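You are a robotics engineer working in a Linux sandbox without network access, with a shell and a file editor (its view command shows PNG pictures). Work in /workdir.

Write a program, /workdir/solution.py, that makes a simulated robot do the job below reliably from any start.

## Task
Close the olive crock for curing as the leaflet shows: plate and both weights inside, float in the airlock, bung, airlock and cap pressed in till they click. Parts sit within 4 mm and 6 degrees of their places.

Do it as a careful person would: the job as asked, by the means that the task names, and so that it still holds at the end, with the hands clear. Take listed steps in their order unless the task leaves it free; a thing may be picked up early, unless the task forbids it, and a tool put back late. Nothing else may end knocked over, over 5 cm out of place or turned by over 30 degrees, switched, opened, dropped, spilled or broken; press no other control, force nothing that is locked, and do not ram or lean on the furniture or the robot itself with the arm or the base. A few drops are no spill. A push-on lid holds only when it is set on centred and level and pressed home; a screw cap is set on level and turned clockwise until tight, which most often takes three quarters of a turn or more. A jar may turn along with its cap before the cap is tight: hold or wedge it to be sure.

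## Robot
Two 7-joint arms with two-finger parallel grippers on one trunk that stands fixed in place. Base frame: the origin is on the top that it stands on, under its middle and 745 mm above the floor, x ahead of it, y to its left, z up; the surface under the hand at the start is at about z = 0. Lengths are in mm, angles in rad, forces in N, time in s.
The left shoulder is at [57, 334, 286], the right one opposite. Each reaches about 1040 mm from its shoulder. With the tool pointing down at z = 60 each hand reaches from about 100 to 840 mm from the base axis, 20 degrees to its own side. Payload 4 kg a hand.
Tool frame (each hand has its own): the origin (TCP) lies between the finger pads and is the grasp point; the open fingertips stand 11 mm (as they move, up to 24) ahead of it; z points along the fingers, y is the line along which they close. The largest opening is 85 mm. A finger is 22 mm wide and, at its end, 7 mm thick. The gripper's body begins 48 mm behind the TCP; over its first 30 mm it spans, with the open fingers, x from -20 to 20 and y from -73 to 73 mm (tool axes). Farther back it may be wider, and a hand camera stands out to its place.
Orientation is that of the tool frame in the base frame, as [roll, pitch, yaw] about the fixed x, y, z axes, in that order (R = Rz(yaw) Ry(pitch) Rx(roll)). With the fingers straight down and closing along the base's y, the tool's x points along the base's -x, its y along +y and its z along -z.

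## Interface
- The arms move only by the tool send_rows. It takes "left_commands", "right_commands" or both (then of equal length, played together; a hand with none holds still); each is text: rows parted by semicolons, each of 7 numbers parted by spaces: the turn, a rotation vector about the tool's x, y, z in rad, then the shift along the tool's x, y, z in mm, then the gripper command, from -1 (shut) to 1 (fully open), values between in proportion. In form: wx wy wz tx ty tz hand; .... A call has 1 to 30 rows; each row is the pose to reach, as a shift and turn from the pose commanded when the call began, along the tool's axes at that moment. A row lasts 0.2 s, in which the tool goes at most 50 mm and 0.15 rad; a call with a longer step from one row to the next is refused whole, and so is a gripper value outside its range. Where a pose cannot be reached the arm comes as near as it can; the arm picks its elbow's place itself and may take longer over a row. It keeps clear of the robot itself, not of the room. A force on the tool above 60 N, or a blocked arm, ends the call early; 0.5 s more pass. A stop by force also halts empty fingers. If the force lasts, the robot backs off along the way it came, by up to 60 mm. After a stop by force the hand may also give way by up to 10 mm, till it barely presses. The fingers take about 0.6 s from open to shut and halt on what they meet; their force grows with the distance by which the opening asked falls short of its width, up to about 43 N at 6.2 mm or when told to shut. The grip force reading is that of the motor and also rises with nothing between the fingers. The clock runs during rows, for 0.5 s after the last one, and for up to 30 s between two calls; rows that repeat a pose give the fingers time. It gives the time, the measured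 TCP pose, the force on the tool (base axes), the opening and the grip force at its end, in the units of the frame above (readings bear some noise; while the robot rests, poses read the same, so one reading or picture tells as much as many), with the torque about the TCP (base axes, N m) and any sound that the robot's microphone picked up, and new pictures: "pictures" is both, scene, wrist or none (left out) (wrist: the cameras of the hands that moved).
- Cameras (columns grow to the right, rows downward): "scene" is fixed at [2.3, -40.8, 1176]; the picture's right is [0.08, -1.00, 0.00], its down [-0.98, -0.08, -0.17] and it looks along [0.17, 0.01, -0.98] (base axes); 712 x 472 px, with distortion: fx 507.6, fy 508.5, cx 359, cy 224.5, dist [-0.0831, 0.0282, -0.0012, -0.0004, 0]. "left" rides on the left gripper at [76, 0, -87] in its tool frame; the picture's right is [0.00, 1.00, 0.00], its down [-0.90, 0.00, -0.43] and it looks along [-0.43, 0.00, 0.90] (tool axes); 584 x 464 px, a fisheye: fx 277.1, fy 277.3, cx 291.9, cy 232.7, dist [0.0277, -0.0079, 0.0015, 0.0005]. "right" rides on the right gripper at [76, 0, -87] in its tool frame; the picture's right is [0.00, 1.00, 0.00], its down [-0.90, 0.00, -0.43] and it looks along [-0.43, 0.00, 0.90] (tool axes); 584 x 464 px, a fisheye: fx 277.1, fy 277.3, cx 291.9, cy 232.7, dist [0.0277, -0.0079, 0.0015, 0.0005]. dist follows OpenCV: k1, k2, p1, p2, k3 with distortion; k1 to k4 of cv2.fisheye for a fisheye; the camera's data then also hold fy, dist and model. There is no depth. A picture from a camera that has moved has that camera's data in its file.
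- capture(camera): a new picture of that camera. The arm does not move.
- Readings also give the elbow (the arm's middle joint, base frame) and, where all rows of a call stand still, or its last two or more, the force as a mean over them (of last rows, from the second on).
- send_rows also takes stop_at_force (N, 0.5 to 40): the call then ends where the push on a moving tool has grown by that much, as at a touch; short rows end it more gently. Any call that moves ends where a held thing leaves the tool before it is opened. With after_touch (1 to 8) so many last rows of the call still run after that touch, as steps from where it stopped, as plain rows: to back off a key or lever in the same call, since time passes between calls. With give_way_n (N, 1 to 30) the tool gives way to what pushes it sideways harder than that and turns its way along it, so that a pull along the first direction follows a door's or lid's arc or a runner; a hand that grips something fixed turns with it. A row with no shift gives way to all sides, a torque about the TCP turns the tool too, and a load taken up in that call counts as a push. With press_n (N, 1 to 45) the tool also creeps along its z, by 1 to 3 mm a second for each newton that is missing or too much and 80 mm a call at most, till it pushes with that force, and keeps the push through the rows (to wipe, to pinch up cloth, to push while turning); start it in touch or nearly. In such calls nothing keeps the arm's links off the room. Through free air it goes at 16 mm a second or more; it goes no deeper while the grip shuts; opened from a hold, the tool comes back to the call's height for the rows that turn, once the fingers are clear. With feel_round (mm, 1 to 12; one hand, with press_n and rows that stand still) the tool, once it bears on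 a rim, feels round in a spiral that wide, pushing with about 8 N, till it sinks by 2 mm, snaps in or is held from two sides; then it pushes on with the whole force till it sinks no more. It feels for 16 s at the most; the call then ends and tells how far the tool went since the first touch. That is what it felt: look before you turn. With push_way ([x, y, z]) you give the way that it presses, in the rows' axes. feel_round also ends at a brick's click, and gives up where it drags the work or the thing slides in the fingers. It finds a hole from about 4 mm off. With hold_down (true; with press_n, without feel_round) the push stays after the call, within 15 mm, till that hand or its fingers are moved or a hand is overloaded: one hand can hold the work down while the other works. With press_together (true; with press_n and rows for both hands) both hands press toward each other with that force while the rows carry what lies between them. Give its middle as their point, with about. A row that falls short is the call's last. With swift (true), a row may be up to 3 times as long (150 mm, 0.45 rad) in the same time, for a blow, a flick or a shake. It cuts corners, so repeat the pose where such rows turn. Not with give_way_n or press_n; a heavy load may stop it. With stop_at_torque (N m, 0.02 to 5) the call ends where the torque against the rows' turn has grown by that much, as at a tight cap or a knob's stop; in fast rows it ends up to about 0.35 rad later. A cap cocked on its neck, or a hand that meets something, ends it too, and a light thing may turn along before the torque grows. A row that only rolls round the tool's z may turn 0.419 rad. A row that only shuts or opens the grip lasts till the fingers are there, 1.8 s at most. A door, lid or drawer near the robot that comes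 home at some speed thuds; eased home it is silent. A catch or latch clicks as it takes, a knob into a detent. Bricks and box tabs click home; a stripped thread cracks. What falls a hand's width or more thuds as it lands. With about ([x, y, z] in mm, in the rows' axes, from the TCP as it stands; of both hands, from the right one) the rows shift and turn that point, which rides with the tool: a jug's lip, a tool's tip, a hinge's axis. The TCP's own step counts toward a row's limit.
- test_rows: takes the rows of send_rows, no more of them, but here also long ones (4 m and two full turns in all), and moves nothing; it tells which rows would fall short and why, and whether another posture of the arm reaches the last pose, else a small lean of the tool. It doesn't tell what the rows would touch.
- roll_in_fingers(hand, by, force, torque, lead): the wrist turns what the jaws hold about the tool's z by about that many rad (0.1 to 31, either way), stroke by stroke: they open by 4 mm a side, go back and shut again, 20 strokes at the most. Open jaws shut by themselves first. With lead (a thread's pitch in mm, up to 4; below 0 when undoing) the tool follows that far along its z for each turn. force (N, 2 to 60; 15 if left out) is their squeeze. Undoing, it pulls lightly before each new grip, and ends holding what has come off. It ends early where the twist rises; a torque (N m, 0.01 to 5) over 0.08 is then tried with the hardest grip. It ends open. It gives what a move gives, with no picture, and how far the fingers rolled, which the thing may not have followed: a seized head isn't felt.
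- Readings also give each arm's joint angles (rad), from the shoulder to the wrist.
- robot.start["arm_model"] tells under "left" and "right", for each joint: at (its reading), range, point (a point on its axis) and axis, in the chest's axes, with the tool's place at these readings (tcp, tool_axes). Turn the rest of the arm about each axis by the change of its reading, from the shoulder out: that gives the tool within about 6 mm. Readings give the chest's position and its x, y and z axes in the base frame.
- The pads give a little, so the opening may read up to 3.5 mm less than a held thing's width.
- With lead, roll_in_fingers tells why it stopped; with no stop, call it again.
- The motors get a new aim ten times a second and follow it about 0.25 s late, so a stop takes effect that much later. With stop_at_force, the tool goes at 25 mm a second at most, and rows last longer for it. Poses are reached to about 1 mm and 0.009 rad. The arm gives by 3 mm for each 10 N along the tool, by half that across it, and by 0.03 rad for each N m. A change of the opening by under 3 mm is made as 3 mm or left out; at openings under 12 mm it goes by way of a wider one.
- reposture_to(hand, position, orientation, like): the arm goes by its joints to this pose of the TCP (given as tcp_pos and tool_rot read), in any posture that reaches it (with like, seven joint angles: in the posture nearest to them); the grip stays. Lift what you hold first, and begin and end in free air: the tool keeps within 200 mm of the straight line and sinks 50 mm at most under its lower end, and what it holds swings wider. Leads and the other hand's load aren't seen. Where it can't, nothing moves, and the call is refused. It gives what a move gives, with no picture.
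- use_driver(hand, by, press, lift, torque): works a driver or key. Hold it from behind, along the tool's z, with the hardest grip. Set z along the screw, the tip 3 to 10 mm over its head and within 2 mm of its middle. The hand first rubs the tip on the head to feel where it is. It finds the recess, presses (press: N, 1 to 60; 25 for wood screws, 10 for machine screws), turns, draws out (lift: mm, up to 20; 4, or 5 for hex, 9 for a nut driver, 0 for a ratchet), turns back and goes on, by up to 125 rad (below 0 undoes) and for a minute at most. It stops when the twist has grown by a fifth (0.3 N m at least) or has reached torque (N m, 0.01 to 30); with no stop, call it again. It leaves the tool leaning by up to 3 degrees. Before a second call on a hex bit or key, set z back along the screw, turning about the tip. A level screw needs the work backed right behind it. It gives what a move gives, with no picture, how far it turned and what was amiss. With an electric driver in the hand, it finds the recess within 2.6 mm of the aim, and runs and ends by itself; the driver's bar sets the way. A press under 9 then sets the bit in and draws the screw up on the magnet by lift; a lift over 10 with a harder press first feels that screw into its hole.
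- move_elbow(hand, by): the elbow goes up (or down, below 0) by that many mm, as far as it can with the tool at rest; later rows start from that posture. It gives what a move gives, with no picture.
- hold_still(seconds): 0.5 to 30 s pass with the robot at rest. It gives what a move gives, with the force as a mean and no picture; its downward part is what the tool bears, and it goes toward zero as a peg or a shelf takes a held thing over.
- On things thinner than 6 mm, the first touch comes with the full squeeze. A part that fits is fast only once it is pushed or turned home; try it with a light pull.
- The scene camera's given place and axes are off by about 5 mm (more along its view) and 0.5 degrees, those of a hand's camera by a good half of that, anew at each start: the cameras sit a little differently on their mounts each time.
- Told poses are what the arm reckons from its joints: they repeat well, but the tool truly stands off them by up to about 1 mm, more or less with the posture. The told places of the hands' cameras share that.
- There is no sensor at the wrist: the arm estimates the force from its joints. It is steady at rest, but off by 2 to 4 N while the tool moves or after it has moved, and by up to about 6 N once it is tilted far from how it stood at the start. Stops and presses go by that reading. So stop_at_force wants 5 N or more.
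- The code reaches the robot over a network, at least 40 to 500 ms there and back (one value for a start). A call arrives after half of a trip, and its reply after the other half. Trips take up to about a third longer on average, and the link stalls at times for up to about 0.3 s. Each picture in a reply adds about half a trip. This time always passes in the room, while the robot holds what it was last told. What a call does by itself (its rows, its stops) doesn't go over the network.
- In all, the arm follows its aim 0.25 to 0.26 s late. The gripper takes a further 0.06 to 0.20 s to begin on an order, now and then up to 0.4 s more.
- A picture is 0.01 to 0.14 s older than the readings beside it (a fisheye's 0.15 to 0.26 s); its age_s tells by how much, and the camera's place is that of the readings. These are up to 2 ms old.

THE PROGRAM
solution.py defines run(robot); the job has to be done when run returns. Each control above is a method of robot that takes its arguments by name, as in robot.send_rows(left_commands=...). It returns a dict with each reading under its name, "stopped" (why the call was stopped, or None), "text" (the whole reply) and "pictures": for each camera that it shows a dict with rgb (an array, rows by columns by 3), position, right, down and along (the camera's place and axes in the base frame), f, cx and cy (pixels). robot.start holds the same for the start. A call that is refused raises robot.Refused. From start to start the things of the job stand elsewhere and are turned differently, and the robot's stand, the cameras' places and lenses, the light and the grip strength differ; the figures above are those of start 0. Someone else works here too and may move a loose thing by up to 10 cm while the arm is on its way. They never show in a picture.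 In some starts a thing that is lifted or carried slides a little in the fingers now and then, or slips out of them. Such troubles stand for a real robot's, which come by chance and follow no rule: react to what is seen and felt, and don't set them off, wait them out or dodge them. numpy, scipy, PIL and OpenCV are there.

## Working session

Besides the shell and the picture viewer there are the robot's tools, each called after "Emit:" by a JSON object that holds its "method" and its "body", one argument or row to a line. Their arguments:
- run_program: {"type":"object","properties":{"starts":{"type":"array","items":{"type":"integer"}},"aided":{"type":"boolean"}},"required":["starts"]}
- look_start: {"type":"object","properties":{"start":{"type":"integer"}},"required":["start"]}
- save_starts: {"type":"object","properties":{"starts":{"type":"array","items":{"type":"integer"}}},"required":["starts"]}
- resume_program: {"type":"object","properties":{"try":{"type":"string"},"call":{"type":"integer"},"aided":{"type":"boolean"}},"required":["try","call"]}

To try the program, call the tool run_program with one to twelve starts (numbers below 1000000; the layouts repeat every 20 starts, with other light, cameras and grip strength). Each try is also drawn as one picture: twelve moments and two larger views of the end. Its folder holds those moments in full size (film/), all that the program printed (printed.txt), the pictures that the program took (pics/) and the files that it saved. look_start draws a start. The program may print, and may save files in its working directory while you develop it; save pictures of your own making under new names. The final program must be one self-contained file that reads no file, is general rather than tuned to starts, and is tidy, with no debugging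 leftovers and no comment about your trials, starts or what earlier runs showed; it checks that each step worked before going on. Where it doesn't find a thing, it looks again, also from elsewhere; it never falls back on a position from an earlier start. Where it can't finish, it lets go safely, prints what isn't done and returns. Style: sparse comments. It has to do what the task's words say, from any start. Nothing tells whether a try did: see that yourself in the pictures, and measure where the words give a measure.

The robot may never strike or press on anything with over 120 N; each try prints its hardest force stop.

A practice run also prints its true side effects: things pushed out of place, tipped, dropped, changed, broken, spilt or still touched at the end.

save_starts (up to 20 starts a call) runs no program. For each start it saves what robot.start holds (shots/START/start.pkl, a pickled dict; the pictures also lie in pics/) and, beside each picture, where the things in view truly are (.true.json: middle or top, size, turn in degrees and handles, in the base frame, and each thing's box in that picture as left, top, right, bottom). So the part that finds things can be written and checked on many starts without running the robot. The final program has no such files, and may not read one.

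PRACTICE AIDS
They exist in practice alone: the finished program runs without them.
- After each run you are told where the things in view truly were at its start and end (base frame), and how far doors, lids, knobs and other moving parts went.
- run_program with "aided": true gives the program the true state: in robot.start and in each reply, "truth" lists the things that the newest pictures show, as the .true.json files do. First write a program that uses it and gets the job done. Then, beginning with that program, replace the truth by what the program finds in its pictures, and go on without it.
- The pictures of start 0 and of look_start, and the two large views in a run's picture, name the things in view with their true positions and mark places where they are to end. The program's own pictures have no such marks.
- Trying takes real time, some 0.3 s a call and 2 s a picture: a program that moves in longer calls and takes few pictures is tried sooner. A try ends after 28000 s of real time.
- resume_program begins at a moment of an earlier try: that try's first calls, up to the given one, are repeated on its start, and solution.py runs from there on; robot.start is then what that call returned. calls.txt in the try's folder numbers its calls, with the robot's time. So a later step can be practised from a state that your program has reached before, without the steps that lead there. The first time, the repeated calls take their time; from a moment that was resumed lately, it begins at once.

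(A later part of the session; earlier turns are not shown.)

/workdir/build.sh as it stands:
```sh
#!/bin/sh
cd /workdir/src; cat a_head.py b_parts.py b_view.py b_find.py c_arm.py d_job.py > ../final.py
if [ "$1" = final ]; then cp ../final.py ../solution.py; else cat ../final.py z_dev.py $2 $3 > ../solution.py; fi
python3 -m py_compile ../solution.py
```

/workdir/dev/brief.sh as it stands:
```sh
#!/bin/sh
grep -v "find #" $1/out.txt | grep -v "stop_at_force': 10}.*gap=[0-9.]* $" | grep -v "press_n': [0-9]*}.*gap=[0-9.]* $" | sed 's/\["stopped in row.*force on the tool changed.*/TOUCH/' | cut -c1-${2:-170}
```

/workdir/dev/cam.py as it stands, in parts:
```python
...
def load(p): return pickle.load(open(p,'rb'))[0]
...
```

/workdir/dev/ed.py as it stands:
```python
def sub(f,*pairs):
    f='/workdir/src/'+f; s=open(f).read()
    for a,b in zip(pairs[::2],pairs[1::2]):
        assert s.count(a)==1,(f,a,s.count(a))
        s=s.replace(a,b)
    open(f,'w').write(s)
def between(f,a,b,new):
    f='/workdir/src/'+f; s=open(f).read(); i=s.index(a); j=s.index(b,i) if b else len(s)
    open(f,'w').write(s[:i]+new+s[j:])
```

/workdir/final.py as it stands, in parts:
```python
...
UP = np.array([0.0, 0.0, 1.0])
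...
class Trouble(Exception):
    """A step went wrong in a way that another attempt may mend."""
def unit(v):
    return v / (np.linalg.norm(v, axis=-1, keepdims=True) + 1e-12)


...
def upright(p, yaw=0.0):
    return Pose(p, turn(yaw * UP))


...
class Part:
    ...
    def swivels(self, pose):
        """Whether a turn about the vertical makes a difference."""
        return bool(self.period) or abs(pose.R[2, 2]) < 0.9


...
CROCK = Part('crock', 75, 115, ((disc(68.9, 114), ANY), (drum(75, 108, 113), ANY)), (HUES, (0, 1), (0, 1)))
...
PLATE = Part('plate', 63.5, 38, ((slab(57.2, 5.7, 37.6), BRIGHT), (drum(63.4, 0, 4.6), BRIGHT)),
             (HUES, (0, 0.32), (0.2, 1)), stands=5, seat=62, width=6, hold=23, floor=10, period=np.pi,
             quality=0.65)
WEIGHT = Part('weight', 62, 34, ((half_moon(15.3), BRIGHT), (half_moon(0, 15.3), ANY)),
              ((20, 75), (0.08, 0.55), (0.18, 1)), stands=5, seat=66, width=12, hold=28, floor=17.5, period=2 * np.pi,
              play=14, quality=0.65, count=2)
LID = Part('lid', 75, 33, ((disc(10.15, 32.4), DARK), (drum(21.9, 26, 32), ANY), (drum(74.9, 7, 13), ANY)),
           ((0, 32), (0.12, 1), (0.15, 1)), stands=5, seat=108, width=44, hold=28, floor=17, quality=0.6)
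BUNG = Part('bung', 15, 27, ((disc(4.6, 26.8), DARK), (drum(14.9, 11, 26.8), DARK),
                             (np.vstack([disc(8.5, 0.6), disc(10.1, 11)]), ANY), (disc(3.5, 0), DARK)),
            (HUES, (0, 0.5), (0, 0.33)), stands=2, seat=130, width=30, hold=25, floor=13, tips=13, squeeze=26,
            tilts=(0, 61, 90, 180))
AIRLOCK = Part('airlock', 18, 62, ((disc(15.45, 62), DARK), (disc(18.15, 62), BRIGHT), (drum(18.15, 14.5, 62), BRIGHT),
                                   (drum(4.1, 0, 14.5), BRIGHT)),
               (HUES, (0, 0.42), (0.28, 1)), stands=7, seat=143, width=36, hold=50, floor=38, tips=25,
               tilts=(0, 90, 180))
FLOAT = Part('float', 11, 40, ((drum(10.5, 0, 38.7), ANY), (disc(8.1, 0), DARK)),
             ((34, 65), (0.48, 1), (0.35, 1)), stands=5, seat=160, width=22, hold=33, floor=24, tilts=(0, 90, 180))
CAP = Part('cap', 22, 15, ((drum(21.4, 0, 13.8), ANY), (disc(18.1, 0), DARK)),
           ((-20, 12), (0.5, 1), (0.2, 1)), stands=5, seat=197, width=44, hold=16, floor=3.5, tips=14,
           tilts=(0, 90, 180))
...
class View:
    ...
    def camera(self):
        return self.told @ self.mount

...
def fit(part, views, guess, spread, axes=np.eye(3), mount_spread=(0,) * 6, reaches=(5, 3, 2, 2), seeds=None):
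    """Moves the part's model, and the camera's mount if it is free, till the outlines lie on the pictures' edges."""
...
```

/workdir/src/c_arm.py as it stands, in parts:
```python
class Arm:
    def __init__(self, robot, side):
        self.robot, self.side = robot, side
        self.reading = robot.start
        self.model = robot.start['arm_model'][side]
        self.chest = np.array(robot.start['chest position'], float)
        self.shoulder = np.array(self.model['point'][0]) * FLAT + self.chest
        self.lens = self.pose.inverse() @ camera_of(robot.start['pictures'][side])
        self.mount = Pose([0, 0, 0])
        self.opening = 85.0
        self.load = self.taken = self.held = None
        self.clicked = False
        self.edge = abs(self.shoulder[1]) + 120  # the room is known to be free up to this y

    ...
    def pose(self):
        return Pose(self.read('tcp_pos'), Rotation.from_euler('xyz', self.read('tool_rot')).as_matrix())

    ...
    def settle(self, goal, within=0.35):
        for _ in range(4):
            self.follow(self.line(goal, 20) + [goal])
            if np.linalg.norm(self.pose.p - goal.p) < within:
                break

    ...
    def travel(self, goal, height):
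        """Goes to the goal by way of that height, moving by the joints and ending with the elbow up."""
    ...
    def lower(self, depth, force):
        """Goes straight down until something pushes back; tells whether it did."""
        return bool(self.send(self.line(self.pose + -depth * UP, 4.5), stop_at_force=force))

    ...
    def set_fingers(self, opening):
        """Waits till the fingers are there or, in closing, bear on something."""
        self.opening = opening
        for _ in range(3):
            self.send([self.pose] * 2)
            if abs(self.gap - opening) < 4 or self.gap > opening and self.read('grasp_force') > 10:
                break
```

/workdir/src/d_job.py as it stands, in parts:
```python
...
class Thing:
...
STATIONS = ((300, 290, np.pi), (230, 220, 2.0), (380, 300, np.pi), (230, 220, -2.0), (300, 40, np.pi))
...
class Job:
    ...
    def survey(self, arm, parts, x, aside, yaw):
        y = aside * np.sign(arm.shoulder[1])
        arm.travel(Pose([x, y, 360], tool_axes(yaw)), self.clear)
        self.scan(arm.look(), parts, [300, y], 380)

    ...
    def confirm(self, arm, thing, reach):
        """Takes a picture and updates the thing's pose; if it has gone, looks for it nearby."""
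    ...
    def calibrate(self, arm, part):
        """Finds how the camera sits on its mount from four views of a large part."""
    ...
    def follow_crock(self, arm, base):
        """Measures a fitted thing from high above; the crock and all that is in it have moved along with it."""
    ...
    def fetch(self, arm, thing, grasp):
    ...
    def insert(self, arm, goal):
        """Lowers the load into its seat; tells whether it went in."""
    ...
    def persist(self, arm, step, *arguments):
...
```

Emit:
{"method": "run_program", "body": {
  "starts": [110,111,112,113,114,115,116,117,118,119],
  "aided": false
}}

```text
start 110: the program ran to its end; ended at 565 s after 322 calls; force stops 0; side effects: none; picture: runs/032_start110/film.png
truly, at the start (base frame, mm): olive crock middle [383.0, -91.0, 58.0], turned -13.0 degrees; pressing plate middle [331.0, 326.0, 24.0], turned -60.0 degrees; half-moon weight middle [290.0, 182.0, 22.0], turned -90.0 degrees; half-moon weight middle [398.0, 183.0, 22.0], turned 90.0 degrees; crock lid middle [345.0, -353.0, 22.0], turned -90.0 degrees; airlock float middle [343.0, -503.0, 25.0], turned -90.0 degrees; rubber bung middle [226.0, -382.0, 19.0], turned 177.0 degrees; airlock body middle [440.0, -508.0, 38.0], turned -90.0 degrees; airlock cap middle [455.0, -420.0, 13.0], turned -90.0 degrees; olive crock leaflet middle [612.0, -135.0, 133.0], turned -89.0 degrees; airlock tray middle [355.0, -408.0, 11.0], turned -90.0 degrees
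truly, at the end (base frame, mm): olive crock middle [383.0, -90.0, 58.0], turned -13.0 degrees; pressing plate middle [382.0, -91.0, 81.0], turned -143.0 degrees; half-moon weight middle [405.0, -117.0, 83.0], turned -142.0 degrees; half-moon weight middle [362.0, -63.0, 83.0], turned 37.0 degrees; crock lid middle [383.0, -90.0, 125.0], turned -53.0 degrees; airlock float middle [382.0, -89.0, 180.0], turned -23.0 degrees; rubber bung middle [383.0, -90.0, 144.0], turned -117.0 degrees; airlock body middle [383.0, -90.0, 174.0], turned -23.0 degrees; airlock cap middle [383.0, -90.0, 204.0], turned -38.0 degrees; balcony door left sash middle [289.0, 541.0, 362.0], slid to 0.0 (shut 0.0, open 600.0); airlock tray middle [355.0, -408.0, 11.0], turned -90.0 degrees; weights tray middle [351.0, 254.0, 6.0], turned -90.0 degrees
truly, parts that move: balcony door left sash slides from 0 (shut) to 600 (open) mm: 0 at the start, 0 to 0 on the way, 0 at the end

start 111: the program ran to its end; ended at 641 s after 336 calls; force stops 0; side effects: none; picture: runs/032_start111/film.png
truly, at the start (base frame, mm): olive crock middle [393.0, 168.0, 58.0], turned -16.0 degrees; pressing plate middle [329.0, 569.0, 24.0], turned -60.0 degrees; half-moon weight middle [258.0, 385.0, 22.0], turned 149.0 degrees; half-moon weight middle [395.0, 425.0, 22.0], turned 90.0 degrees; crock lid middle [345.0, -153.0, 22.0], turned -90.0 degrees; airlock float middle [343.0, -303.0, 25.0], turned -90.0 degrees; rubber bung middle [225.0, -151.0, 19.0], turned -19.0 degrees; airlock body middle [440.0, -308.0, 38.0], turned -90.0 degrees; airlock cap middle [455.0, -220.0, 13.0], turned -90.0 degrees; airlock tray middle [355.0, -208.0, 11.0], turned -90.0 degrees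; olive crock leaflet middle [605.0, 127.0, 133.0], turned -90.0 degrees
truly, at the end (base frame, mm): olive crock middle [393.0, 168.0, 58.0], turned -16.0 degrees; pressing plate middle [394.0, 167.0, 81.0], turned -116.0 degrees; half-moon weight middle [426.0, 151.0, 83.0], turned -116.0 degrees; half-moon weight middle [363.0, 182.0, 83.0], turned 64.0 degrees; crock lid middle [393.0, 168.0, 125.0], turned -64.0 degrees; airlock float middle [394.0, 167.0, 180.0], turned -42.0 degrees; rubber bung middle [393.0, 168.0, 144.0], turned -4.0 degrees; airlock body middle [393.0, 168.0, 174.0], turned -34.0 degrees; airlock cap middle [393.0, 168.0, 204.0], turned -49.0 degrees; balcony door left sash middle [289.0, 741.0, 362.0], slid to 0.0 (shut 0.0, open 600.0); weights tray middle [348.0, 497.0, 6.0], turned -90.0 degrees; airlock tray middle [355.0, -208.0, 11.0], turned -90.0 degrees
truly, parts that move: balcony door left sash slides from 0 (shut) to 600 (open) mm: 0 at the start, 0 to 0 on the way, 0 at the end

start 112: the program ran to its end; ended at 559 s after 346 calls; force stops 0; side effects: none; picture: runs/032_start112/film.png
truly, at the start (base frame, mm): olive crock middle [389.0, 121.0, 58.0], turned -170.0 degrees; pressing plate middle [312.0, 567.0, 24.0], turned -63.0 degrees; half-moon weight middle [253.0, 406.0, 22.0], turned -154.0 degrees; half-moon weight middle [372.0, 420.0, 22.0], turned 87.0 degrees; crock lid middle [345.0, -153.0, 22.0], turned -90.0 degrees; airlock float middle [343.0, -303.0, 25.0], turned -90.0 degrees; rubber bung middle [199.0, -83.0, 14.0], turned -111.0 degrees; airlock body middle [440.0, -308.0, 38.0], turned -90.0 degrees; airlock cap middle [455.0, -220.0, 13.0], turned -90.0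 degrees; olive crock leaflet middle [605.0, 127.0, 133.0], turned -90.0 degrees; airlock tray middle [355.0, -208.0, 11.0], turned -90.0 degrees; weights tray middle [328.0, 494.0, 6.0], turned -93.0 degrees
truly, at the end (base frame, mm): olive crock middle [389.0, 121.0, 58.0], turned -170.0 degrees; pressing plate middle [389.0, 120.0, 81.0], turned -122.0 degrees; half-moon weight middle [418.0, 100.0, 83.0], turned -122.0 degrees; half-moon weight middle [360.0, 137.0, 83.0], turned 57.0 degrees; crock lid middle [389.0, 120.0, 125.0], turned -66.0 degrees; airlock float middle [391.0, 119.0, 180.0], turned -45.0 degrees; rubber bung middle [389.0, 120.0, 144.0], turned -126.0 degrees; airlock body middle [389.0, 120.0, 174.0], turned -27.0 degrees; airlock cap middle [389.0, 120.0, 204.0], turned -51.0 degrees; balcony door left sash middle [289.0, 741.0, 362.0], slid to 0.0 (shut 0.0, open 600.0); weights tray middle [328.0, 494.0, 6.0], turned -93.0 degrees; airlock tray middle [355.0, -208.0, 11.0], turned -90.0 degrees
truly, parts that move: balcony door left sash slides from 0 (shut) to 600 (open) mm: 0 at the start, 0 to 0 on the way, 0 at the end
Trying again: the plate is not where it was

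start 113: the program ran to its end; ended at 556 s after 368 calls; force stops 0; side effects: none; picture: runs/032_start113/film.png
truly, at the start (base frame, mm): olive crock middle [341.0, -147.0, 58.0], turned -88.0 degrees; pressing plate middle [271.0, 269.0, 24.0], turned -63.0 degrees; half-moon weight middle [222.0, 128.0, 22.0], turned -93.0 degrees; half-moon weight middle [330.0, 122.0, 22.0], turned 87.0 degrees; crock lid middle [295.0, -403.0, 22.0], turned -90.0 degrees; airlock float middle [293.0, -553.0, 25.0], turned -90.0 degrees; rubber bung middle [222.0, -540.0, 19.0], turned 21.0 degrees; airlock body middle [390.0, -558.0, 38.0], turned -90.0 degrees; airlock cap middle [405.0, -470.0, 13.0], turned -90.0 degrees; olive crock leaflet middle [564.0, -115.0, 133.0], turned -90.0 degrees; airlock tray middle [305.0, -458.0, 11.0], turned -90.0 degrees
truly, at the end (base frame, mm): olive crock middle [342.0, -147.0, 58.0], turned -88.0 degrees; pressing plate middle [342.0, -149.0, 81.0], turned -150.0 degrees; half-moon weight middle [359.0, -179.0, 83.0], turned -150.0 degrees; half-moon weight middle [324.0, -119.0, 83.0], turned 30.0 degrees; crock lid middle [341.0, -146.0, 125.0], turned -37.0 degrees; airlock float middle [341.0, -147.0, 180.0], turned -10.0 degrees; rubber bung middle [341.0, -146.0, 144.0], turned 100.0 degrees; airlock body middle [341.0, -146.0, 174.0], turned -22.0 degrees; airlock cap middle [341.0, -146.0, 204.0], turned -43.0 degrees; balcony door left sash middle [239.0, 491.0, 362.0], slid to 0.0 (shut 0.0, open 600.0); airlock tray middle [305.0, -458.0, 11.0], turned -90.0 degrees; weights tray middle [287.0, 196.0, 6.0], turned -93.0 degrees
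truly, parts that move: balcony door left sash slides from 0 (shut) to 600 (open) mm: 0 at the start, 0 to 0 on the way, 0 at the end
Trying again: the plate is not where it was

start 114: the program ran to its end; ended at 527 s after 339 calls; force stops 0; side effects: none; picture: runs/032_start114/film.png
truly, at the start (base frame, mm): olive crock middle [386.0, 111.0, 58.0], turned 79.0 degrees; pressing plate middle [335.0, 534.0, 24.0], turned -60.0 degrees; half-moon weight middle [294.0, 390.0, 22.0], turned -90.0 degrees; half-moon weight middle [402.0, 390.0, 22.0], turned 90.0 degrees; crock lid middle [345.0, -153.0, 22.0], turned -90.0 degrees; airlock float middle [343.0, -303.0, 25.0], turned -90.0 degrees; rubber bung middle [127.0, -209.0, 14.0], turned -12.0 degrees; airlock body middle [440.0, -308.0, 38.0], turned -90.0 degrees; airlock cap middle [455.0, -220.0, 13.0], turned -90.0 degrees; olive crock leaflet middle [605.0, 127.0, 133.0], turned -90.0 degrees; airlock tray middle [355.0, -208.0, 11.0], turned -90.0 degrees; weights tray middle [355.0, 462.0, 6.0], turned -90.0 degrees
truly, at the end (base frame, mm): olive crock middle [386.0, 111.0, 58.0], turned 79.0 degrees; pressing plate middle [387.0, 110.0, 81.0], turned -124.0 degrees; half-moon weight middle [415.0, 91.0, 83.0], turned -123.0 degrees; half-moon weight middle [357.0, 129.0, 83.0], turned 56.0 degrees; crock lid middle [385.0, 110.0, 125.0], turned -58.0 degrees; airlock float middle [386.0, 111.0, 180.0], turned -36.0 degrees; rubber bung middle [385.0, 110.0, 144.0], turned -7.0 degrees; airlock body middle [385.0, 110.0, 174.0], turned -28.0 degrees; airlock cap middle [385.0, 110.0, 204.0], turned -67.0 degrees; balcony door left sash middle [289.0, 741.0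, 362.0], slid to 0.0 (shut 0.0, open 600.0); weights tray middle [355.0, 462.0, 6.0], turned -90.0 degrees; airlock tray middle [355.0, -208.0, 11.0], turned -90.0 degrees
truly, parts that move: balcony door left sash slides from 0 (shut) to 600 (open) mm: 0 at the start, 0 to 0 on the way, 0 at the end

start 115: the program ran to its end; ended at 553 s after 380 calls; force stops 0; side effects: none; picture: runs/032_start115/film.png
truly, at the start (base frame, mm): olive crock middle [385.0, -82.0, 58.0], turned 15.0 degrees; pressing plate middle [313.0, 362.0, 24.0], turned -60.0 degrees; half-moon weight middle [274.0, 190.0, 22.0], turned 135.0 degrees; half-moon weight middle [380.0, 219.0, 22.0], turned 90.0 degrees; crock lid middle [345.0, -353.0, 22.0], turned -90.0 degrees; airlock float middle [343.0, -503.0, 25.0], turned -90.0 degrees; rubber bung middle [247.0, -482.0, 19.0], turned 165.0 degrees; airlock body middle [440.0, -508.0, 38.0], turned -90.0 degrees; airlock cap middle [455.0, -420.0, 13.0], turned -90.0 degrees; olive crock leaflet middle [605.0, -73.0, 133.0], turned -90.0 degrees; airlock tray middle [355.0, -408.0, 11.0], turned -90.0 degrees
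truly, at the end (base frame, mm): olive crock middle [385.0, -82.0, 58.0], turned 15.0 degrees; pressing plate middle [384.0, -83.0, 81.0], turned -141.0 degrees; half-moon weight middle [405.0, -111.0, 83.0], turned -142.0 degrees; half-moon weight middle [363.0, -57.0, 83.0], turned 38.0 degrees; crock lid middle [384.0, -83.0, 125.0], turned -53.0 degrees; airlock float middle [385.0, -84.0, 180.0], turned -23.0 degrees; rubber bung middle [384.0, -83.0, 144.0], turned -127.0 degrees; airlock body middle [384.0, -83.0, 174.0], turned -23.0 degrees; airlock cap middle [384.0, -83.0, 204.0], turned -53.0 degrees; balcony door left sash middle [289.0, 541.0, 362.0], slid to 0.0 (shut 0.0, open 600.0); weights tray middle [333.0, 291.0, 6.0], turned -90.0 degrees; airlock tray middle [355.0, -408.0, 11.0], turned -90.0 degrees
truly, parts that move: balcony door left sash slides from 0 (shut) to 600 (open) mm: 0 at the start, 0 to 0 on the way, 0 at the end
Trying again: the left arm was stopped: stopped in row 1 (left hand): the held thing left the tool; the commanded pose is now the measured one
Trying again: the cap is not where it was

start 116: the program ran to its end; ended at 586 s after 392 calls; force stops 0; side effects: none; picture: runs/032_start116/film.png
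truly, at the start (base frame, mm): olive crock middle [375.0, 7.0, 58.0], turned -84.0 degrees; pressing plate middle [323.0, 393.0, 24.0], turned -59.0 degrees; half-moon weight middle [266.0, 228.0, 22.0], turned 34.0 degrees; half-moon weight middle [392.0, 251.0, 22.0], turned 91.0 degrees; crock lid middle [345.0, -303.0, 22.0], turned -90.0 degrees; airlock float middle [343.0, -453.0, 25.0], turned -90.0 degrees; rubber bung middle [128.0, -243.0, 14.0], turned -68.0 degrees; airlock body middle [440.0, -458.0, 38.0], turned -90.0 degrees; airlock cap middle [455.0, -370.0, 13.0], turned -90.0 degrees; olive crock leaflet middle [605.0, -23.0, 133.0], turned -90.0 degrees; airlock tray middle [355.0, -358.0, 11.0], turned -90.0 degrees
truly, at the end (base frame, mm): olive crock middle [376.0, 7.0, 58.0], turned -84.0 degrees; pressing plate middle [376.0, 7.0, 81.0], turned -136.0 degrees; half-moon weight middle [402.0, -17.0, 83.0], turned -136.0 degrees; half-moon weight middle [353.0, 32.0, 83.0], turned 44.0 degrees; crock lid middle [374.0, 7.0, 125.0], turned -43.0 degrees; airlock float middle [373.0, 5.0, 180.0], turned -5.0 degrees; rubber bung middle [374.0, 7.0, 144.0], turned 167.0 degrees; airlock body middle [374.0, 7.0, 174.0], turned -28.0 degrees; airlock cap middle [374.0, 7.0, 204.0], turned -44.0 degrees; balcony door left sash middle [289.0, 591.0, 362.0], slid to 0.0 (shut 0.0, open 600.0); weights tray middle [344.0, 321.0, 6.0], turned -89.0 degrees; airlock tray middle [355.0, -358.0, 11.0], turned -90.0 degrees
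truly, parts that move: balcony door left sash slides from 0 (shut) to 600 (open) mm: 0 at the start, 0 to 0 on the way, 0 at the end
Trying again: the bung is not where it was
Trying again: the bung had to be put down for a better grasp

start 117: the program ran to its end; ended at 616 s after 330 calls; force stops 0; side effects: none; picture: runs/032_start117/film.png
truly, at the start (base frame, mm): olive crock middle [400.0, 126.0, 58.0], turned 77.0 degrees; pressing plate middle [307.0, 543.0, 24.0], turned -58.0 degrees; half-moon weight middle [270.0, 398.0, 22.0], turned -88.0 degrees; half-moon weight middle [378.0, 401.0, 22.0], turned 92.0 degrees; crock lid middle [345.0, -153.0, 22.0], turned -90.0 degrees; airlock float middle [343.0, -303.0, 25.0], turned -90.0 degrees; rubber bung middle [90.0, -110.0, 14.0], turned 43.0 degrees; airlock body middle [440.0, -308.0, 38.0], turned -90.0 degrees; airlock cap middle [455.0, -220.0, 13.0], turned -90.0 degrees; airlock tray middle [355.0, -208.0, 11.0], turned -90.0 degrees; olive crock leaflet middle [605.0, 127.0, 133.0], turned -90.0 degrees
truly, at the end (base frame, mm): olive crock middle [400.0, 126.0, 58.0], turned 77.0 degrees; pressing plate middle [400.0, 125.0, 81.0], turned -121.0 degrees; half-moon weight middle [430.0, 109.0, 83.0], turned -121.0 degrees; half-moon weight middle [370.0, 143.0, 83.0], turned 59.0 degrees; crock lid middle [401.0, 125.0, 125.0], turned -67.0 degrees; airlock float middle [402.0, 124.0, 180.0], turned -44.0 degrees; rubber bung middle [401.0, 125.0, 144.0], turned 80.0 degrees; airlock body middle [401.0, 125.0, 174.0], turned -37.0 degrees; airlock cap middle [401.0, 125.0, 204.0], turned -67.0 degrees; balcony door left sash middle [289.0, 741.0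, 362.0], slid to 0.0 (shut 0.0, open 600.0); weights tray middle [329.0, 472.0, 6.0], turned -88.0 degrees; airlock tray middle [355.0, -208.0, 11.0], turned -90.0 degrees
truly, parts that move: balcony door left sash slides from 0 (shut) to 600 (open) mm: 0 at the start, 0 to 0 on the way, 0 at the end

start 118: the program ran to its end; ended at 808 s after 376 calls; force stops 0; side effects: none; picture: runs/032_start118/film.png
truly, at the start (base frame, mm): olive crock middle [411.0, 131.0, 58.0], turned -90.0 degrees; pressing plate middle [307.0, 559.0, 24.0], turned -65.0 degrees; half-moon weight middle [223.0, 398.0, 22.0], turned 141.0 degrees; half-moon weight middle [362.0, 410.0, 22.0], turned 85.0 degrees; crock lid middle [345.0, -153.0, 22.0], turned -90.0 degrees; airlock float middle [343.0, -303.0, 25.0], turned -90.0 degrees; rubber bung middle [153.0, -166.0, 14.0], turned 67.0 degrees; airlock body middle [440.0, -308.0, 38.0], turned -90.0 degrees; airlock cap middle [455.0, -220.0, 13.0], turned -90.0 degrees; airlock tray middle [355.0, -208.0, 11.0], turned -90.0 degrees; olive crock leaflet middle [605.0, 127.0, 133.0], turned -90.0 degrees
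truly, at the end (base frame, mm): olive crock middle [411.0, 131.0, 58.0], turned -90.0 degrees; pressing plate middle [411.0, 130.0, 81.0], turned -119.0 degrees; half-moon weight middle [442.0, 113.0, 83.0], turned -120.0 degrees; half-moon weight middle [382.0, 146.0, 83.0], turned 60.0 degrees; crock lid middle [411.0, 132.0, 125.0], turned -67.0 degrees; airlock float middle [343.0, -303.0, 25.0], turned -90.0 degrees; rubber bung middle [185.0, -115.0, 14.0], turned 78.0 degrees; airlock body middle [440.0, -308.0, 38.0], turned -90.0 degrees; airlock cap middle [455.0, -220.0, 13.0], turned -90.0 degrees; balcony door left sash middle [289.0, 741.0, 362.0], slid to 0.0 (shut 0.0, open 600.0); weights tray middle [321.0, 486.0, 6.0], turned -95.0 degrees; airlock tray middle [355.0, -208.0, 11.0], turned -90.0 degrees
truly, parts that move: balcony door left sash slides from 0 (shut) to 600 (open) mm: 0 at the start, 0 to 0 on the way, 0 at the end
Trying again: the bung is not where it was
Trying again: the fingers did not get round the bung
Trying again: the fingers did not get round the bung
Trying again: the fingers did not get round the bung
Trying again: the fingers did not get round the bung
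Trying again: the fingers did not get round the bung
Trying again: the fingers did not get round the bung
Trying again: the bung is not where it seemed to be
Trying again: the fingers did not get round the bung
Trying again: the fingers did not get round the bung
Trying again: the fingers did not get round the bung
Trying again: the fingers did not get round the bung
Not fitted: bung, airlock, float, cap

start 119: the program ran to its end; ended at 485 s after 335 calls; force stops 0; side effects: none; picture: runs/032_start119/film.png
truly, at the start (base frame, mm): olive crock middle [394.0, 156.0, 58.0], turned -13.0 degrees; pressing plate middle [309.0, 547.0, 24.0], turned -57.0 degrees; half-moon weight middle [274.0, 402.0, 22.0], turned -88.0 degrees; half-moon weight middle [382.0, 406.0, 22.0], turned 93.0 degrees; crock lid middle [345.0, -153.0, 22.0], turned -90.0 degrees; airlock float middle [343.0, -303.0, 25.0], turned -90.0 degrees; rubber bung middle [87.0, -161.0, 14.0], turned -140.0 degrees; airlock body middle [440.0, -308.0, 38.0], turned -90.0 degrees; airlock cap middle [455.0, -220.0, 13.0], turned -90.0 degrees; olive crock leaflet middle [605.0, 127.0, 133.0], turned -90.0 degrees; airlock tray middle [355.0, -208.0, 11.0], turned -90.0 degrees; weights tray middle [332.0, 476.0, 6.0], turned -87.0 degrees
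truly, at the end (base frame, mm): olive crock middle [394.0, 156.0, 58.0], turned -13.0 degrees; pressing plate middle [395.0, 156.0, 81.0], turned -118.0 degrees; half-moon weight middle [426.0, 140.0, 83.0], turned -118.0 degrees; half-moon weight middle [365.0, 172.0, 83.0], turned 62.0 degrees; crock lid middle [392.0, 156.0, 125.0], turned -65.0 degrees; airlock float middle [391.0, 154.0, 180.0], turned -42.0 degrees; rubber bung middle [392.0, 156.0, 144.0], turned -159.0 degrees; airlock body middle [392.0, 156.0, 174.0], turned -35.0 degrees; airlock cap middle [392.0, 156.0, 204.0], turned -49.0 degrees; balcony door left sash middle [289.0, 741.0, 362.0], slid to 0.0 (shut 0.0, open 600.0); weights tray middle [332.0, 476.0, 6.0], turned -87.0 degrees; airlock tray middle [355.0, -208.0, 11.0], turned -90.0 degrees
truly, parts that move: balcony door left sash slides from 0 (shut) to 600 (open) mm: 0 at the start, 0 to 0 on the way, 0 at the end
```

```bash
cd /workdir; cat > dev/t3.py <<'E'
import cv2,glob,numpy as np,os
ims=[]
fs=sorted(glob.glob('runs/032_start118/pics/*_right.png'))
print([int(os.path.basename(f)[:3]) for f in fs])
for f in fs:
    k=int(os.path.basename(f)[:3])
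    if 200<k:
        im=cv2.imread(f)[60:440,100:480]; im=cv2.resize((255*(im/255)**.7).astype(np.uint8),(260,260)); cv2.putText(im,f'#{k}',(3,14),0,.5,(0,255,255),1); ims.append(im)
ims=ims[:18]
cv2.imwrite('view/a.png',np.vstack([np.hstack(ims[i:i+6]) for i in (0,6,12)]))
E
python3 dev/t3.py
```

```text
[0, 4, 148, 151, 156, 160, 164, 167, 171, 175, 183, 186, 202, 207, 210, 215, 219, 225, 230, 234, 238, 241, 246, 249, 253, 258, 261, 264, 270, 273, 279, 284, 288, 291, 294, 300, 303, 306, 311, 315, 319, 324, 328, 332, 336, 342, 345, 350, 355, 359, 362, 366, 371, 374, 377, 382, 385, 389, 394, 397, 402, 407, 411, 414, 417]
```

View /workdir/view/a.png

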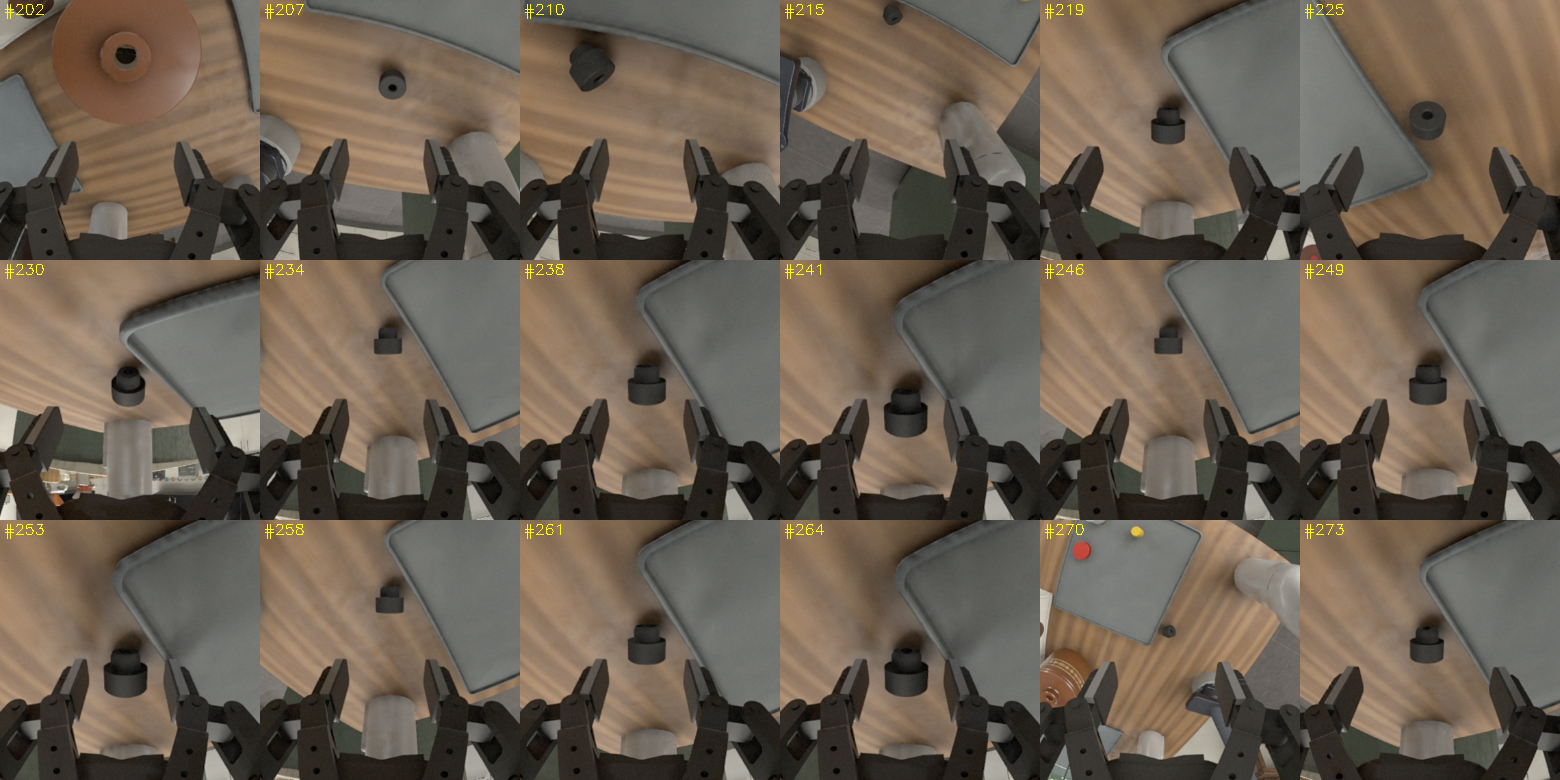

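```bash
cd /workdir; cat > dev/e4.py <<'E'
import sys; sys.path.insert(0,'/workdir/dev')
from ed import *
between('d_job.py','    def fetch(self','        arm.set_fingers(part.squeeze)','''    def fetch(self, arm, thing, grasp):
        """Picks the thing up; where a finger has met something before, with less room and a shallower hold."""
        part = thing.part
        thing.tries += 1
        play, leeway = (8, 12) if thing.bumps else (part.play, 2)
        arm.opening = part.width + play
        arm.travel(thing.pose @ grasp + 100 * UP, self.clear)
        views = [self.confirm(arm, thing, 25)]
        for start, end in ((90, 35), (35, 0)):
            expected = thing.pose
            arm.settle(expected @ grasp + start * UP, 1)
            blocked = arm.lower(start - end, 10)
            short = blocked * (arm.pose.p[2] - (expected @ grasp).p[2] - end)
            views.append(self.confirm(arm, thing, 12))
            sight = unit(thing.middle - views[-1].camera.p)
            if np.linalg.norm(np.cross(thing.pose.p - expected.p, sight)) > 4:
                raise Trouble(f'the {part.name} has shifted')
            if short > (2 if end else leeway):
                thing.bumps += (arm.pose.R[:, 1],)
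                raise Trouble(f'the fingers did not get round the {part.name}')
            thing.pose = fit(part, views[-2:], thing.pose, (2, 2, 2, 0, 0, 0.05 * part.swivels(thing.pose)))
        arm.settle(thing.pose @ grasp + (short + blocked) * UP, 0.6)
''')
E
python3 dev/e4.py
python3 - <<'E'
import pickle,glob
s=pickle.load(open(sorted(glob.glob('/workdir/shots/*/start.pkl'))[0],'rb'))
import numpy as np, json
ms=[json.dumps(pickle.load(open(f,'rb'))['arm_model'],default=lambda a:np.asarray(a).tolist()) for f in sorted(glob.glob('/workdir/shots/*/start.pkl'))[:3]]
print([m==ms[0] for m in ms])
open('/workdir/src/x_res.py','w').write('''

_MODEL = %s
_assemble = Job.assemble
_init = Job.__init__


def _init2(self, robot):
    start = robot.start
    start.setdefault('arm_model', _MODEL)
    start['pictures'] = {side: robot.capture(camera=side)['pictures'][side] for side in ('left', 'right')}
    _init(self, robot)


def _assemble2(self):
    arm = self.arms[1]
    at = np.array([411., 131, 0])
    self.fitted = [Thing(CROCK, upright(at)), Thing(PLATE, upright(at + 62 * UP)), Thing(WEIGHT, upright(at + 66 * UP)), Thing(WEIGHT, upright(at + 66 * UP))]
    high = replace(LID, stands=108)
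    self.loose = [Thing(high, upright(at + 108 * UP))]
    look_at = self.look_at
    self.look_at = lambda arm, point, height, twist=None, back=55: look_at(arm, point, height + 103, twist, back)
    self.calibrate(arm, high)
    self.look_at = look_at
    self.fitted.append(Thing(LID, self.loose.pop().pose))
    self.spare = np.array([345., -153, 5])
    self.follow_crock(arm, self.fitted[-1])
    self.survey(arm, (CAP, FLOAT, AIRLOCK, BUNG), *STATIONS[0])
    self.persist(arm, self.place, BUNG, self.fitted[-1])


Job.__init__, Job.assemble = _init2, _assemble2
''' % ms[0])
E
./build.sh dev x_res.py; n=$(ls runs/032_start118/pics/*.png | grep -v "/000_" | sort | grep -n "215_right" | cut -d: -f1); c=$(grep capture runs/032_start118/calls.txt | sed -n ${n}p | cut -d' ' -f1); sed -n "$((c-2)),$((c+1))p" runs/032_start118/calls.txt
```

```text
[True, False, False]
180 336.9 s send_rows
181 338.2 s send_rows
182 338.6 s capture
183 342.0 s send_rows
```

Emit:
{"method": "resume_program", "body": {
  "try": "032_start118",
  "call": 182,
  "aided": true
}}

```text
start 118: the program crashed; ended at 339 s after 0 calls; force stops 0; side effects: none; picture: runs/033_start118/film.png
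truly, at the start (base frame, mm): olive crock middle [411.0, 131.0, 58.0], turned -90.0 degrees; pressing plate middle [307.0, 559.0, 24.0], turned -65.0 degrees; half-moon weight middle [223.0, 398.0, 22.0], turned 141.0 degrees; half-moon weight middle [362.0, 410.0, 22.0], turned 85.0 degrees; crock lid middle [345.0, -153.0, 22.0], turned -90.0 degrees; airlock float middle [343.0, -303.0, 25.0], turned -90.0 degrees; rubber bung middle [153.0, -166.0, 14.0], turned 67.0 degrees; airlock body middle [440.0, -308.0, 38.0], turned -90.0 degrees; airlock cap middle [455.0, -220.0, 13.0], turned -90.0 degrees; airlock tray middle [355.0, -208.0, 11.0], turned -90.0 degrees; olive crock leaflet middle [605.0, 127.0, 133.0], turned -90.0 degrees
truly, at the end (base frame, mm): olive crock middle [411.0, 131.0, 58.0], turned -90.0 degrees; pressing plate middle [411.0, 130.0, 81.0], turned -119.0 degrees; half-moon weight middle [442.0, 113.0, 83.0], turned -120.0 degrees; half-moon weight middle [382.0, 146.0, 83.0], turned 60.0 degrees; crock lid middle [411.0, 132.0, 125.0], turned -67.0 degrees; airlock float middle [343.0, -303.0, 25.0], turned -90.0 degrees; rubber bung middle [185.0, -115.0, 14.0], turned 78.0 degrees; airlock body middle [440.0, -308.0, 38.0], turned -90.0 degrees; airlock cap middle [455.0, -220.0, 13.0], turned -90.0 degrees; balcony door left sash middle [289.0, 741.0, 362.0], slid to 0.0 (shut 0.0, open 600.0); airlock tray middle [355.0, -208.0, 11.0], turned -90.0 degrees; weights tray middle [321.0, 486.0, 6.0], turned -95.0 degrees
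truly, parts that move: balcony door left sash slides from 0 (shut) to 600 (open) mm: 0 at the start, 0 to 0 on the way, 0 at the end
n.py")["run"](Robot())
          ~~~~~~~~~~~~~~^^^^^^^^^^^^^^^
  File "<frozen runpy>", line 294, in run_path
  File "<frozen runpy>", line 98, in _run_module_code
  File "<frozen runpy>", line 88, in _run_code
  File "solution.py", line 1156, in <module>
    _MODEL = {"left": {"at": [-0.66462, 0.50405, -1.49034, 1.64585, 0.50405, 1.468, 2.26771], "range": [[-3.05433, 3.05433], [-2.19911, 2.19911], [-3.05433, 3.05433], [0.03491, 2.53073], [-3.05433, 3.05433], [-2.04204, 2.04204], [-3.05433, 3.05433]], "point": [[60.0, 330.0, -128.3], [56.7, 334.2, 0.0], [132.7, 401.9, 184.2], [208.7, 460.8, 371.5], [337.9, 298.2, 352.9], [405.6, 217.4, 341.8], [405.1, 217.4, 174.3]], "axis": [[0.0, 0.0, -1.0], [-0.6167, 0.7872, 0.0], [0.3802, 0.2979, 0.8756], [0.6375, 0.6015, -0.4814], [0.6397, -0.7615, -0.1043], [0.7656, 0.6434, -0.0013], [-0.002, 0.0005, -1.0]], "slides": [false, false, false, false, false, false, false], "tcp": [404.8, 217.5, 32.3], "tool_axes": [[-1.0, -0.002, 0.002], [-0.002, 1.0, 0.0005], [-0.002, 0.0005, -1.0]]}, "right": {"at": [-0.31678, 0.26756, -0.87354, 1.5694, 0.20735, 1.39975, 2.56616], "range": [[-3.05433, 3.05433], [-2.19911, 2.19911], [-3.05433, 3.05433], [0.03491, 2.53073], [-3.05433, 3.05433], [-2.04204, 2.04204], [-3.05433, 3.05433]], "point": [[60.0, -330.0, -128.3], [58.3, -335.1, 0.0], [109.2, -358.5, 202.9], [158.8, -370.5, 407.1], [328.1, -253.5, 373.3], [415.7, -196.6, 355.5], [415.9, -196.3, 188.0]], "axis": [[0.0, 0.0, 1.0], [0.3115, 0.9502, 0.0], [-0.2512, 0.0823, -0.9644], [-0.5025, 0.8405, 0.2027], [-0.8276, -0.5355, 0.1684], [-0.5432, 0.8396, -0.0002], [-0.0016, -0.0008, 1.0]], "slides": [false, false, false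, false, false, false, false], "tcp": [416.1, -196.2, 46.0], "tool_axes": [[-1.0, 0.0011, -0.0016], [0.0011, 1.0, 0.0008], [0.0016, 0.0008, -1.0]]}}
                                                                                                                                                                                                                                                                                                                                                                                                                                                                                                                                                                                                                                       ^^^^^
NameError: name 'false' is not defined. Did you mean: 'False'?
```

```bash
cd /workdir; sed -i 's/false/False/g' src/x_res.py; ./build.sh dev x_res.py; python3 -c "import solution"
```

```text
(no output)
```

Emit:
{"method": "resume_program", "body": {
  "try": "032_start118",
  "call": 182,
  "aided": true
}}

```text
start 118: the program ran to its end; ended at 645 s after 144 calls; force stops 0; side effects: none; picture: runs/034_start118/film.png
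truly, at the start (base frame, mm): olive crock middle [411.0, 131.0, 58.0], turned -90.0 degrees; pressing plate middle [307.0, 559.0, 24.0], turned -65.0 degrees; half-moon weight middle [223.0, 398.0, 22.0], turned 141.0 degrees; half-moon weight middle [362.0, 410.0, 22.0], turned 85.0 degrees; crock lid middle [345.0, -153.0, 22.0], turned -90.0 degrees; airlock float middle [343.0, -303.0, 25.0], turned -90.0 degrees; rubber bung middle [153.0, -166.0, 14.0], turned 67.0 degrees; airlock body middle [440.0, -308.0, 38.0], turned -90.0 degrees; airlock cap middle [455.0, -220.0, 13.0], turned -90.0 degrees; airlock tray middle [355.0, -208.0, 11.0], turned -90.0 degrees; olive crock leaflet middle [605.0, 127.0, 133.0], turned -90.0 degrees
truly, at the end (base frame, mm): olive crock middle [411.0, 131.0, 58.0], turned -90.0 degrees; crock lid middle [411.0, 132.0, 125.0], turned -67.0 degrees; airlock float middle [343.0, -303.0, 25.0], turned -90.0 degrees; rubber bung middle [411.0, 132.0, 144.0], turned -172.0 degrees; airlock body middle [440.0, -308.0, 38.0], turned -90.0 degrees; airlock cap middle [455.0, -220.0, 13.0], turned -90.0 degrees; balcony door left sash middle [289.0, 741.0, 362.0], slid to 0.0 (shut 0.0, open 600.0); weights tray middle [321.0, 486.0, 6.0], turned -95.0 degrees; airlock tray middle [355.0, -208.0, 11.0], turned -90.0 degrees
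truly, parts that move: balcony door left sash slides from 0 (shut) to 600 (open) mm: 0 at the start, 0 to 0 on the way, 0 at the end
Trying again: the bung is not where it seemed to be
Trying again: the fingers did not get round the bung
Trying again: the bung had to be put down for a better grasp
```

```bash
cd /workdir; dev/brief.sh $(ls -d runs/*_start118 | tail -1) 170 | tail -45
```

```text
  mount right [3.41 1.14 3.06] [ 0.02  0.1  -0.02]
  identify 1 [([185.0, -115.0, 14.0], 61)]
  identify 2 [([185.0, -115.0, 14.0], 61)]
  identify 3 [([185.0, -115.0, 14.0], 61)]
Trying again: the bung is not where it seemed to be
  identify 1 tilt 61 yaw -121 [0.67] [190.0, -106.0, 6.0] err=[-1.0, -0.6, -2.1] TILT=61
  identify 2 tilt 61 yaw -122 [0.69, 0.89] [192.0, -103.0, 8.0] err=[0.4, 1.5, 0.0] TILT=61
  identify 3 tilt 61 yaw -122 [0.69, 0.88, 0.68] [192.0, -103.0, 8.0] err=[0.3, 1.5, -0.0] TILT=61
 477.7 PLAN bung at [192.0, -103.0, 8.0] tilt 61 lean -76 relay True twist 3.12 room 46
   499.8 right {'stop_at_force': 10} p=[187.5, -111.1, 34.9] F=[-0.2, -0.3, 4.9] gap=52.4 TOUCH
Trying again: the fingers did not get round the bung
 504.3 PLAN bung at [190.0, -105.0, 7.0] tilt 61 lean -76 relay True twist 3.14 room 45
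   520.2 right {'stop_at_force': 10} p=[187.2, -110.9, 36.9] F=[1.1, -1.0, 1.9] gap=38.4 TOUCH
   527.1 right  p=[187.3, -110.8, 37.8] F=[1.0, 0.0, -0.6] gap=28.0 ['stopped in row 2 (right hand): the held thing left the tool; the commanded pose is now the measured 
   held [14.7, -0.0, 28.1] gap 27.7 from [190.3, -104.9, 6.8] err=[-0.7, -0.0, -1.2] TILT=61
   542.8 right {'stop_at_force': 6} p=[352.3, -152.2, 42.7] F=[-0.3, 0.0, 0.4] gap=27.7 TOUCH
Trying again: the bung had to be put down for a better grasp
 549.7 PLAN bung at [331.0, -152.0, 19.0] tilt 90 lean -48 relay False twist 5.95 room 38
   held [18.6, 0.0, 34.2] gap 27.7 from [330.4, -151.9, 19.9] err=[-0.1, 0.2, 0.3] TILT=90
   track #22 [18.4, -0.5, 34.2] foot-seat 41.4 gap 27.7 err=[1.0, 0.6, 0.9]
   track #24 [18.6, -0.5, 34.0] foot-seat 19.2 gap 28.8 err=[0.3, 0.4, 1.0]
   602.3 right {'stop_at_force': 7} p=[398.3, 134.4, 174.9] F=[0.1, 3.4, 0.3] gap=28.8 TOUCH
   track #25 [18.4, -0.6, 34.3] foot-seat 8.4 gap 28.8 err=[0.9, 0.3, 0.8]
   606.7 right {'press_n': 10, 'feel_round': 3} p=[398.5, 133.8, 168.5] F=[-0.5, 2.3, 2.6] gap=28.8 ['the right tool went since the first touch: [0.2, -0.9, -6.6]', 'stop
   track #26 [18.5, -0.5, 34.2] foot-seat 2.1 gap 28.8 err=[1.2, 0.8, 0.6]
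   inserted True off [1.3, -0.8, 2.1] foot-seat 2.1
   622.9 right {'stop_at_force': 6} p=[410.1, 132.1, 183.1] F=[0.2, 2.1, 0.2] gap=13.7 TOUCH
   627.9 right {'press_n': 25} p=[410.3, 132.5, 181.9] F=[-3.1, -2.5, 26.8] gap=13.7 ['heard: snap']
 634.8 DONE bung off [0.3, 0.2, 0.0]
```

```bash
cd /workdir; grep -E "find #.* bung" runs/034_start118/out.txt | head -14 | cut -c1-260
```

```text
   find #5 bung t0 r380: 0.67 [-3.3, 82.3, 3.4] err=[-188.3, 197.3, 2.4] TILT=61; 0.59 [342.9, -302.1, 3.0] err=[157.9, -187.1, 2.0] TILT=61; 0.47 [187.7, -118.6, 2.1] err=[2.7, -3.6, 1.1] TILT=61
   find #5 bung t61 r380: 0.66 [-11.1, 94.9, 11.1] err=[-190.3, 199.7, 3.1] TILT=61; 0.61 [191.4, -101.8, 9.0] err=[2.1, 2.2, 1.1] TILT=61; 0.46 [356.6, -311.0, 10.6] err=[161.6, -189.8, 2.7] TILT=61
   find #5 bung t90 r380: 0.63 [-24.9, 83.3, 17.5] err=[-196.7, 201.3, 3.0] TILT=61; 0.52 [4.0, 59.2, 18.3] err=[-185.1, 187.1, 3.8] TILT=61
   find #5 bung t180 r380: 0.62 [342.2, -302.3, 31.2] err=[157.2, -187.3, 3.2] TILT=61; 0.57 [-13.0, 92.3, 29.8] err=[-198.0, 207.3, 1.8] TILT=61
   find #9 bung t0 r380: 0.66 [-4.3, 83.0, 2.7] err=[-189.3, 198.0, 1.7] TILT=61; 0.53 [342.6, -302.0, 3.2] err=[157.6, -187.0, 2.2] TILT=61; 0.52 [187.4, -118.5, 1.7] err=[2.4, -3.5, 0.7] TILT=61
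   find #9 bung t61 r380: 0.68 [193.3, -103.7, 9.3] err=[2.3, 1.1, 1.3] TILT=61; 0.67 [-11.6, 95.9, 11.3] err=[-191.0, 200.5, 3.4] TILT=61; 0.42 [18.2, 42.5, 11.2] err=[-158.9, 148.7, 3.2] TILT=61
   find #9 bung t90 r380: 0.56 [2.5, 61.4, 18.9] err=[-186.6, 189.3, 4.4] TILT=61; 0.55 [23.0, 17.8, 17.4] err=[-152.0, 142.0, 2.9] TILT=61
   find #9 bung t180 r380: 0.59 [-14.7, 94.1, 28.5] err=[-199.7, 209.1, 0.5] TILT=61; 0.51 [342.1, -302.2, 31.4] err=[157.1, -187.2, 3.4] TILT=61
   find #10 bung t61 r20: 0.61 [190.4, -104.9, 6.5] err=[-0.7, -0.1, -1.5] TILT=61
   find #10 bung t90 r20: 0.45 [195.2, -98.0, 16.3] err=[3.1, 5.6, 1.8] TILT=61
   find #10 bung t61 r20: 0.60 [190.4, -104.9, 6.5] err=[-0.7, -0.0, -1.4] TILT=61
   find #10 bung t90 r20: 0.45 [195.2, -98.0, 16.3] err=[3.0, 5.6, 1.8] TILT=61
   find #11 bung t0 r20: 0.49 [182.7, -118.2, -1.4] err=[-2.3, -3.2, -2.4] TILT=61
   find #11 bung t61 r20: 0.79 [191.7, -102.8, 6.5] err=[0.6, 2.1, -1.4] TILT=61
```

```bash
cd /workdir; ./build.sh final; cmp solution.py final.py && awk 'length>120' solution.py | wc -l; sed -n '/def fetch/,/def track/p' solution.py; tail -12 solution.py
```

```text
0
    def fetch(self, arm, thing, grasp):
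        """Picks the thing up; where a finger has met something before, with less room and a shallower hold."""
        part = thing.part
        thing.tries += 1
        play, leeway = (8, 12) if thing.bumps else (part.play, 2)
        arm.opening = part.width + play
        arm.travel(thing.pose @ grasp + 100 * UP, self.clear)
        views = [self.confirm(arm, thing, 25)]
        for start, end in ((90, 35), (35, 0)):
            expected = thing.pose
            arm.settle(expected @ grasp + start * UP, 1)
            blocked = arm.lower(start - end, 10)
            short = blocked * (arm.pose.p[2] - (expected @ grasp).p[2] - end)
            views.append(self.confirm(arm, thing, 12))
            sight = unit(thing.middle - views[-1].camera.p)
            if np.linalg.norm(np.cross(thing.pose.p - expected.p, sight)) > 4:
                raise Trouble(f'the {part.name} has shifted')
            if short > (2 if end else leeway):
                thing.bumps += (arm.pose.R[:, 1],)
                raise Trouble(f'the fingers did not get round the {part.name}')
            thing.pose = fit(part, views[-2:], thing.pose, (2, 2, 2, 0, 0, 0.05 * part.swivels(thing.pose)))
        arm.settle(thing.pose @ grasp + (short + blocked) * UP, 0.6)
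        arm.set_fingers(part.squeeze)
        if not arm.holds(part):
            raise Trouble(f'the fingers missed the {part.name}')
        self.loose.remove(thing)
        arm.load, self.fallen = thing, None
        arm.taken = arm.held = Pose((arm.pose.inverse() @ thing.pose).p * [1, 0, 1], grasp.R.T)
        arm.glide(arm.pose + 30 * UP, 10)

    def track(self, arm):


def run(robot):
    job = Job(robot)
    try:
        job.assemble()
    except Trouble:
        parts = [part.name for steps in STEPS for part, _ in steps]
        print('Not fitted:', ', '.join(parts[len(job.fitted[1:]):]))
    for arm in job.arms:
        with suppress(Trouble):
            job.persist(arm, job.withdraw)
```

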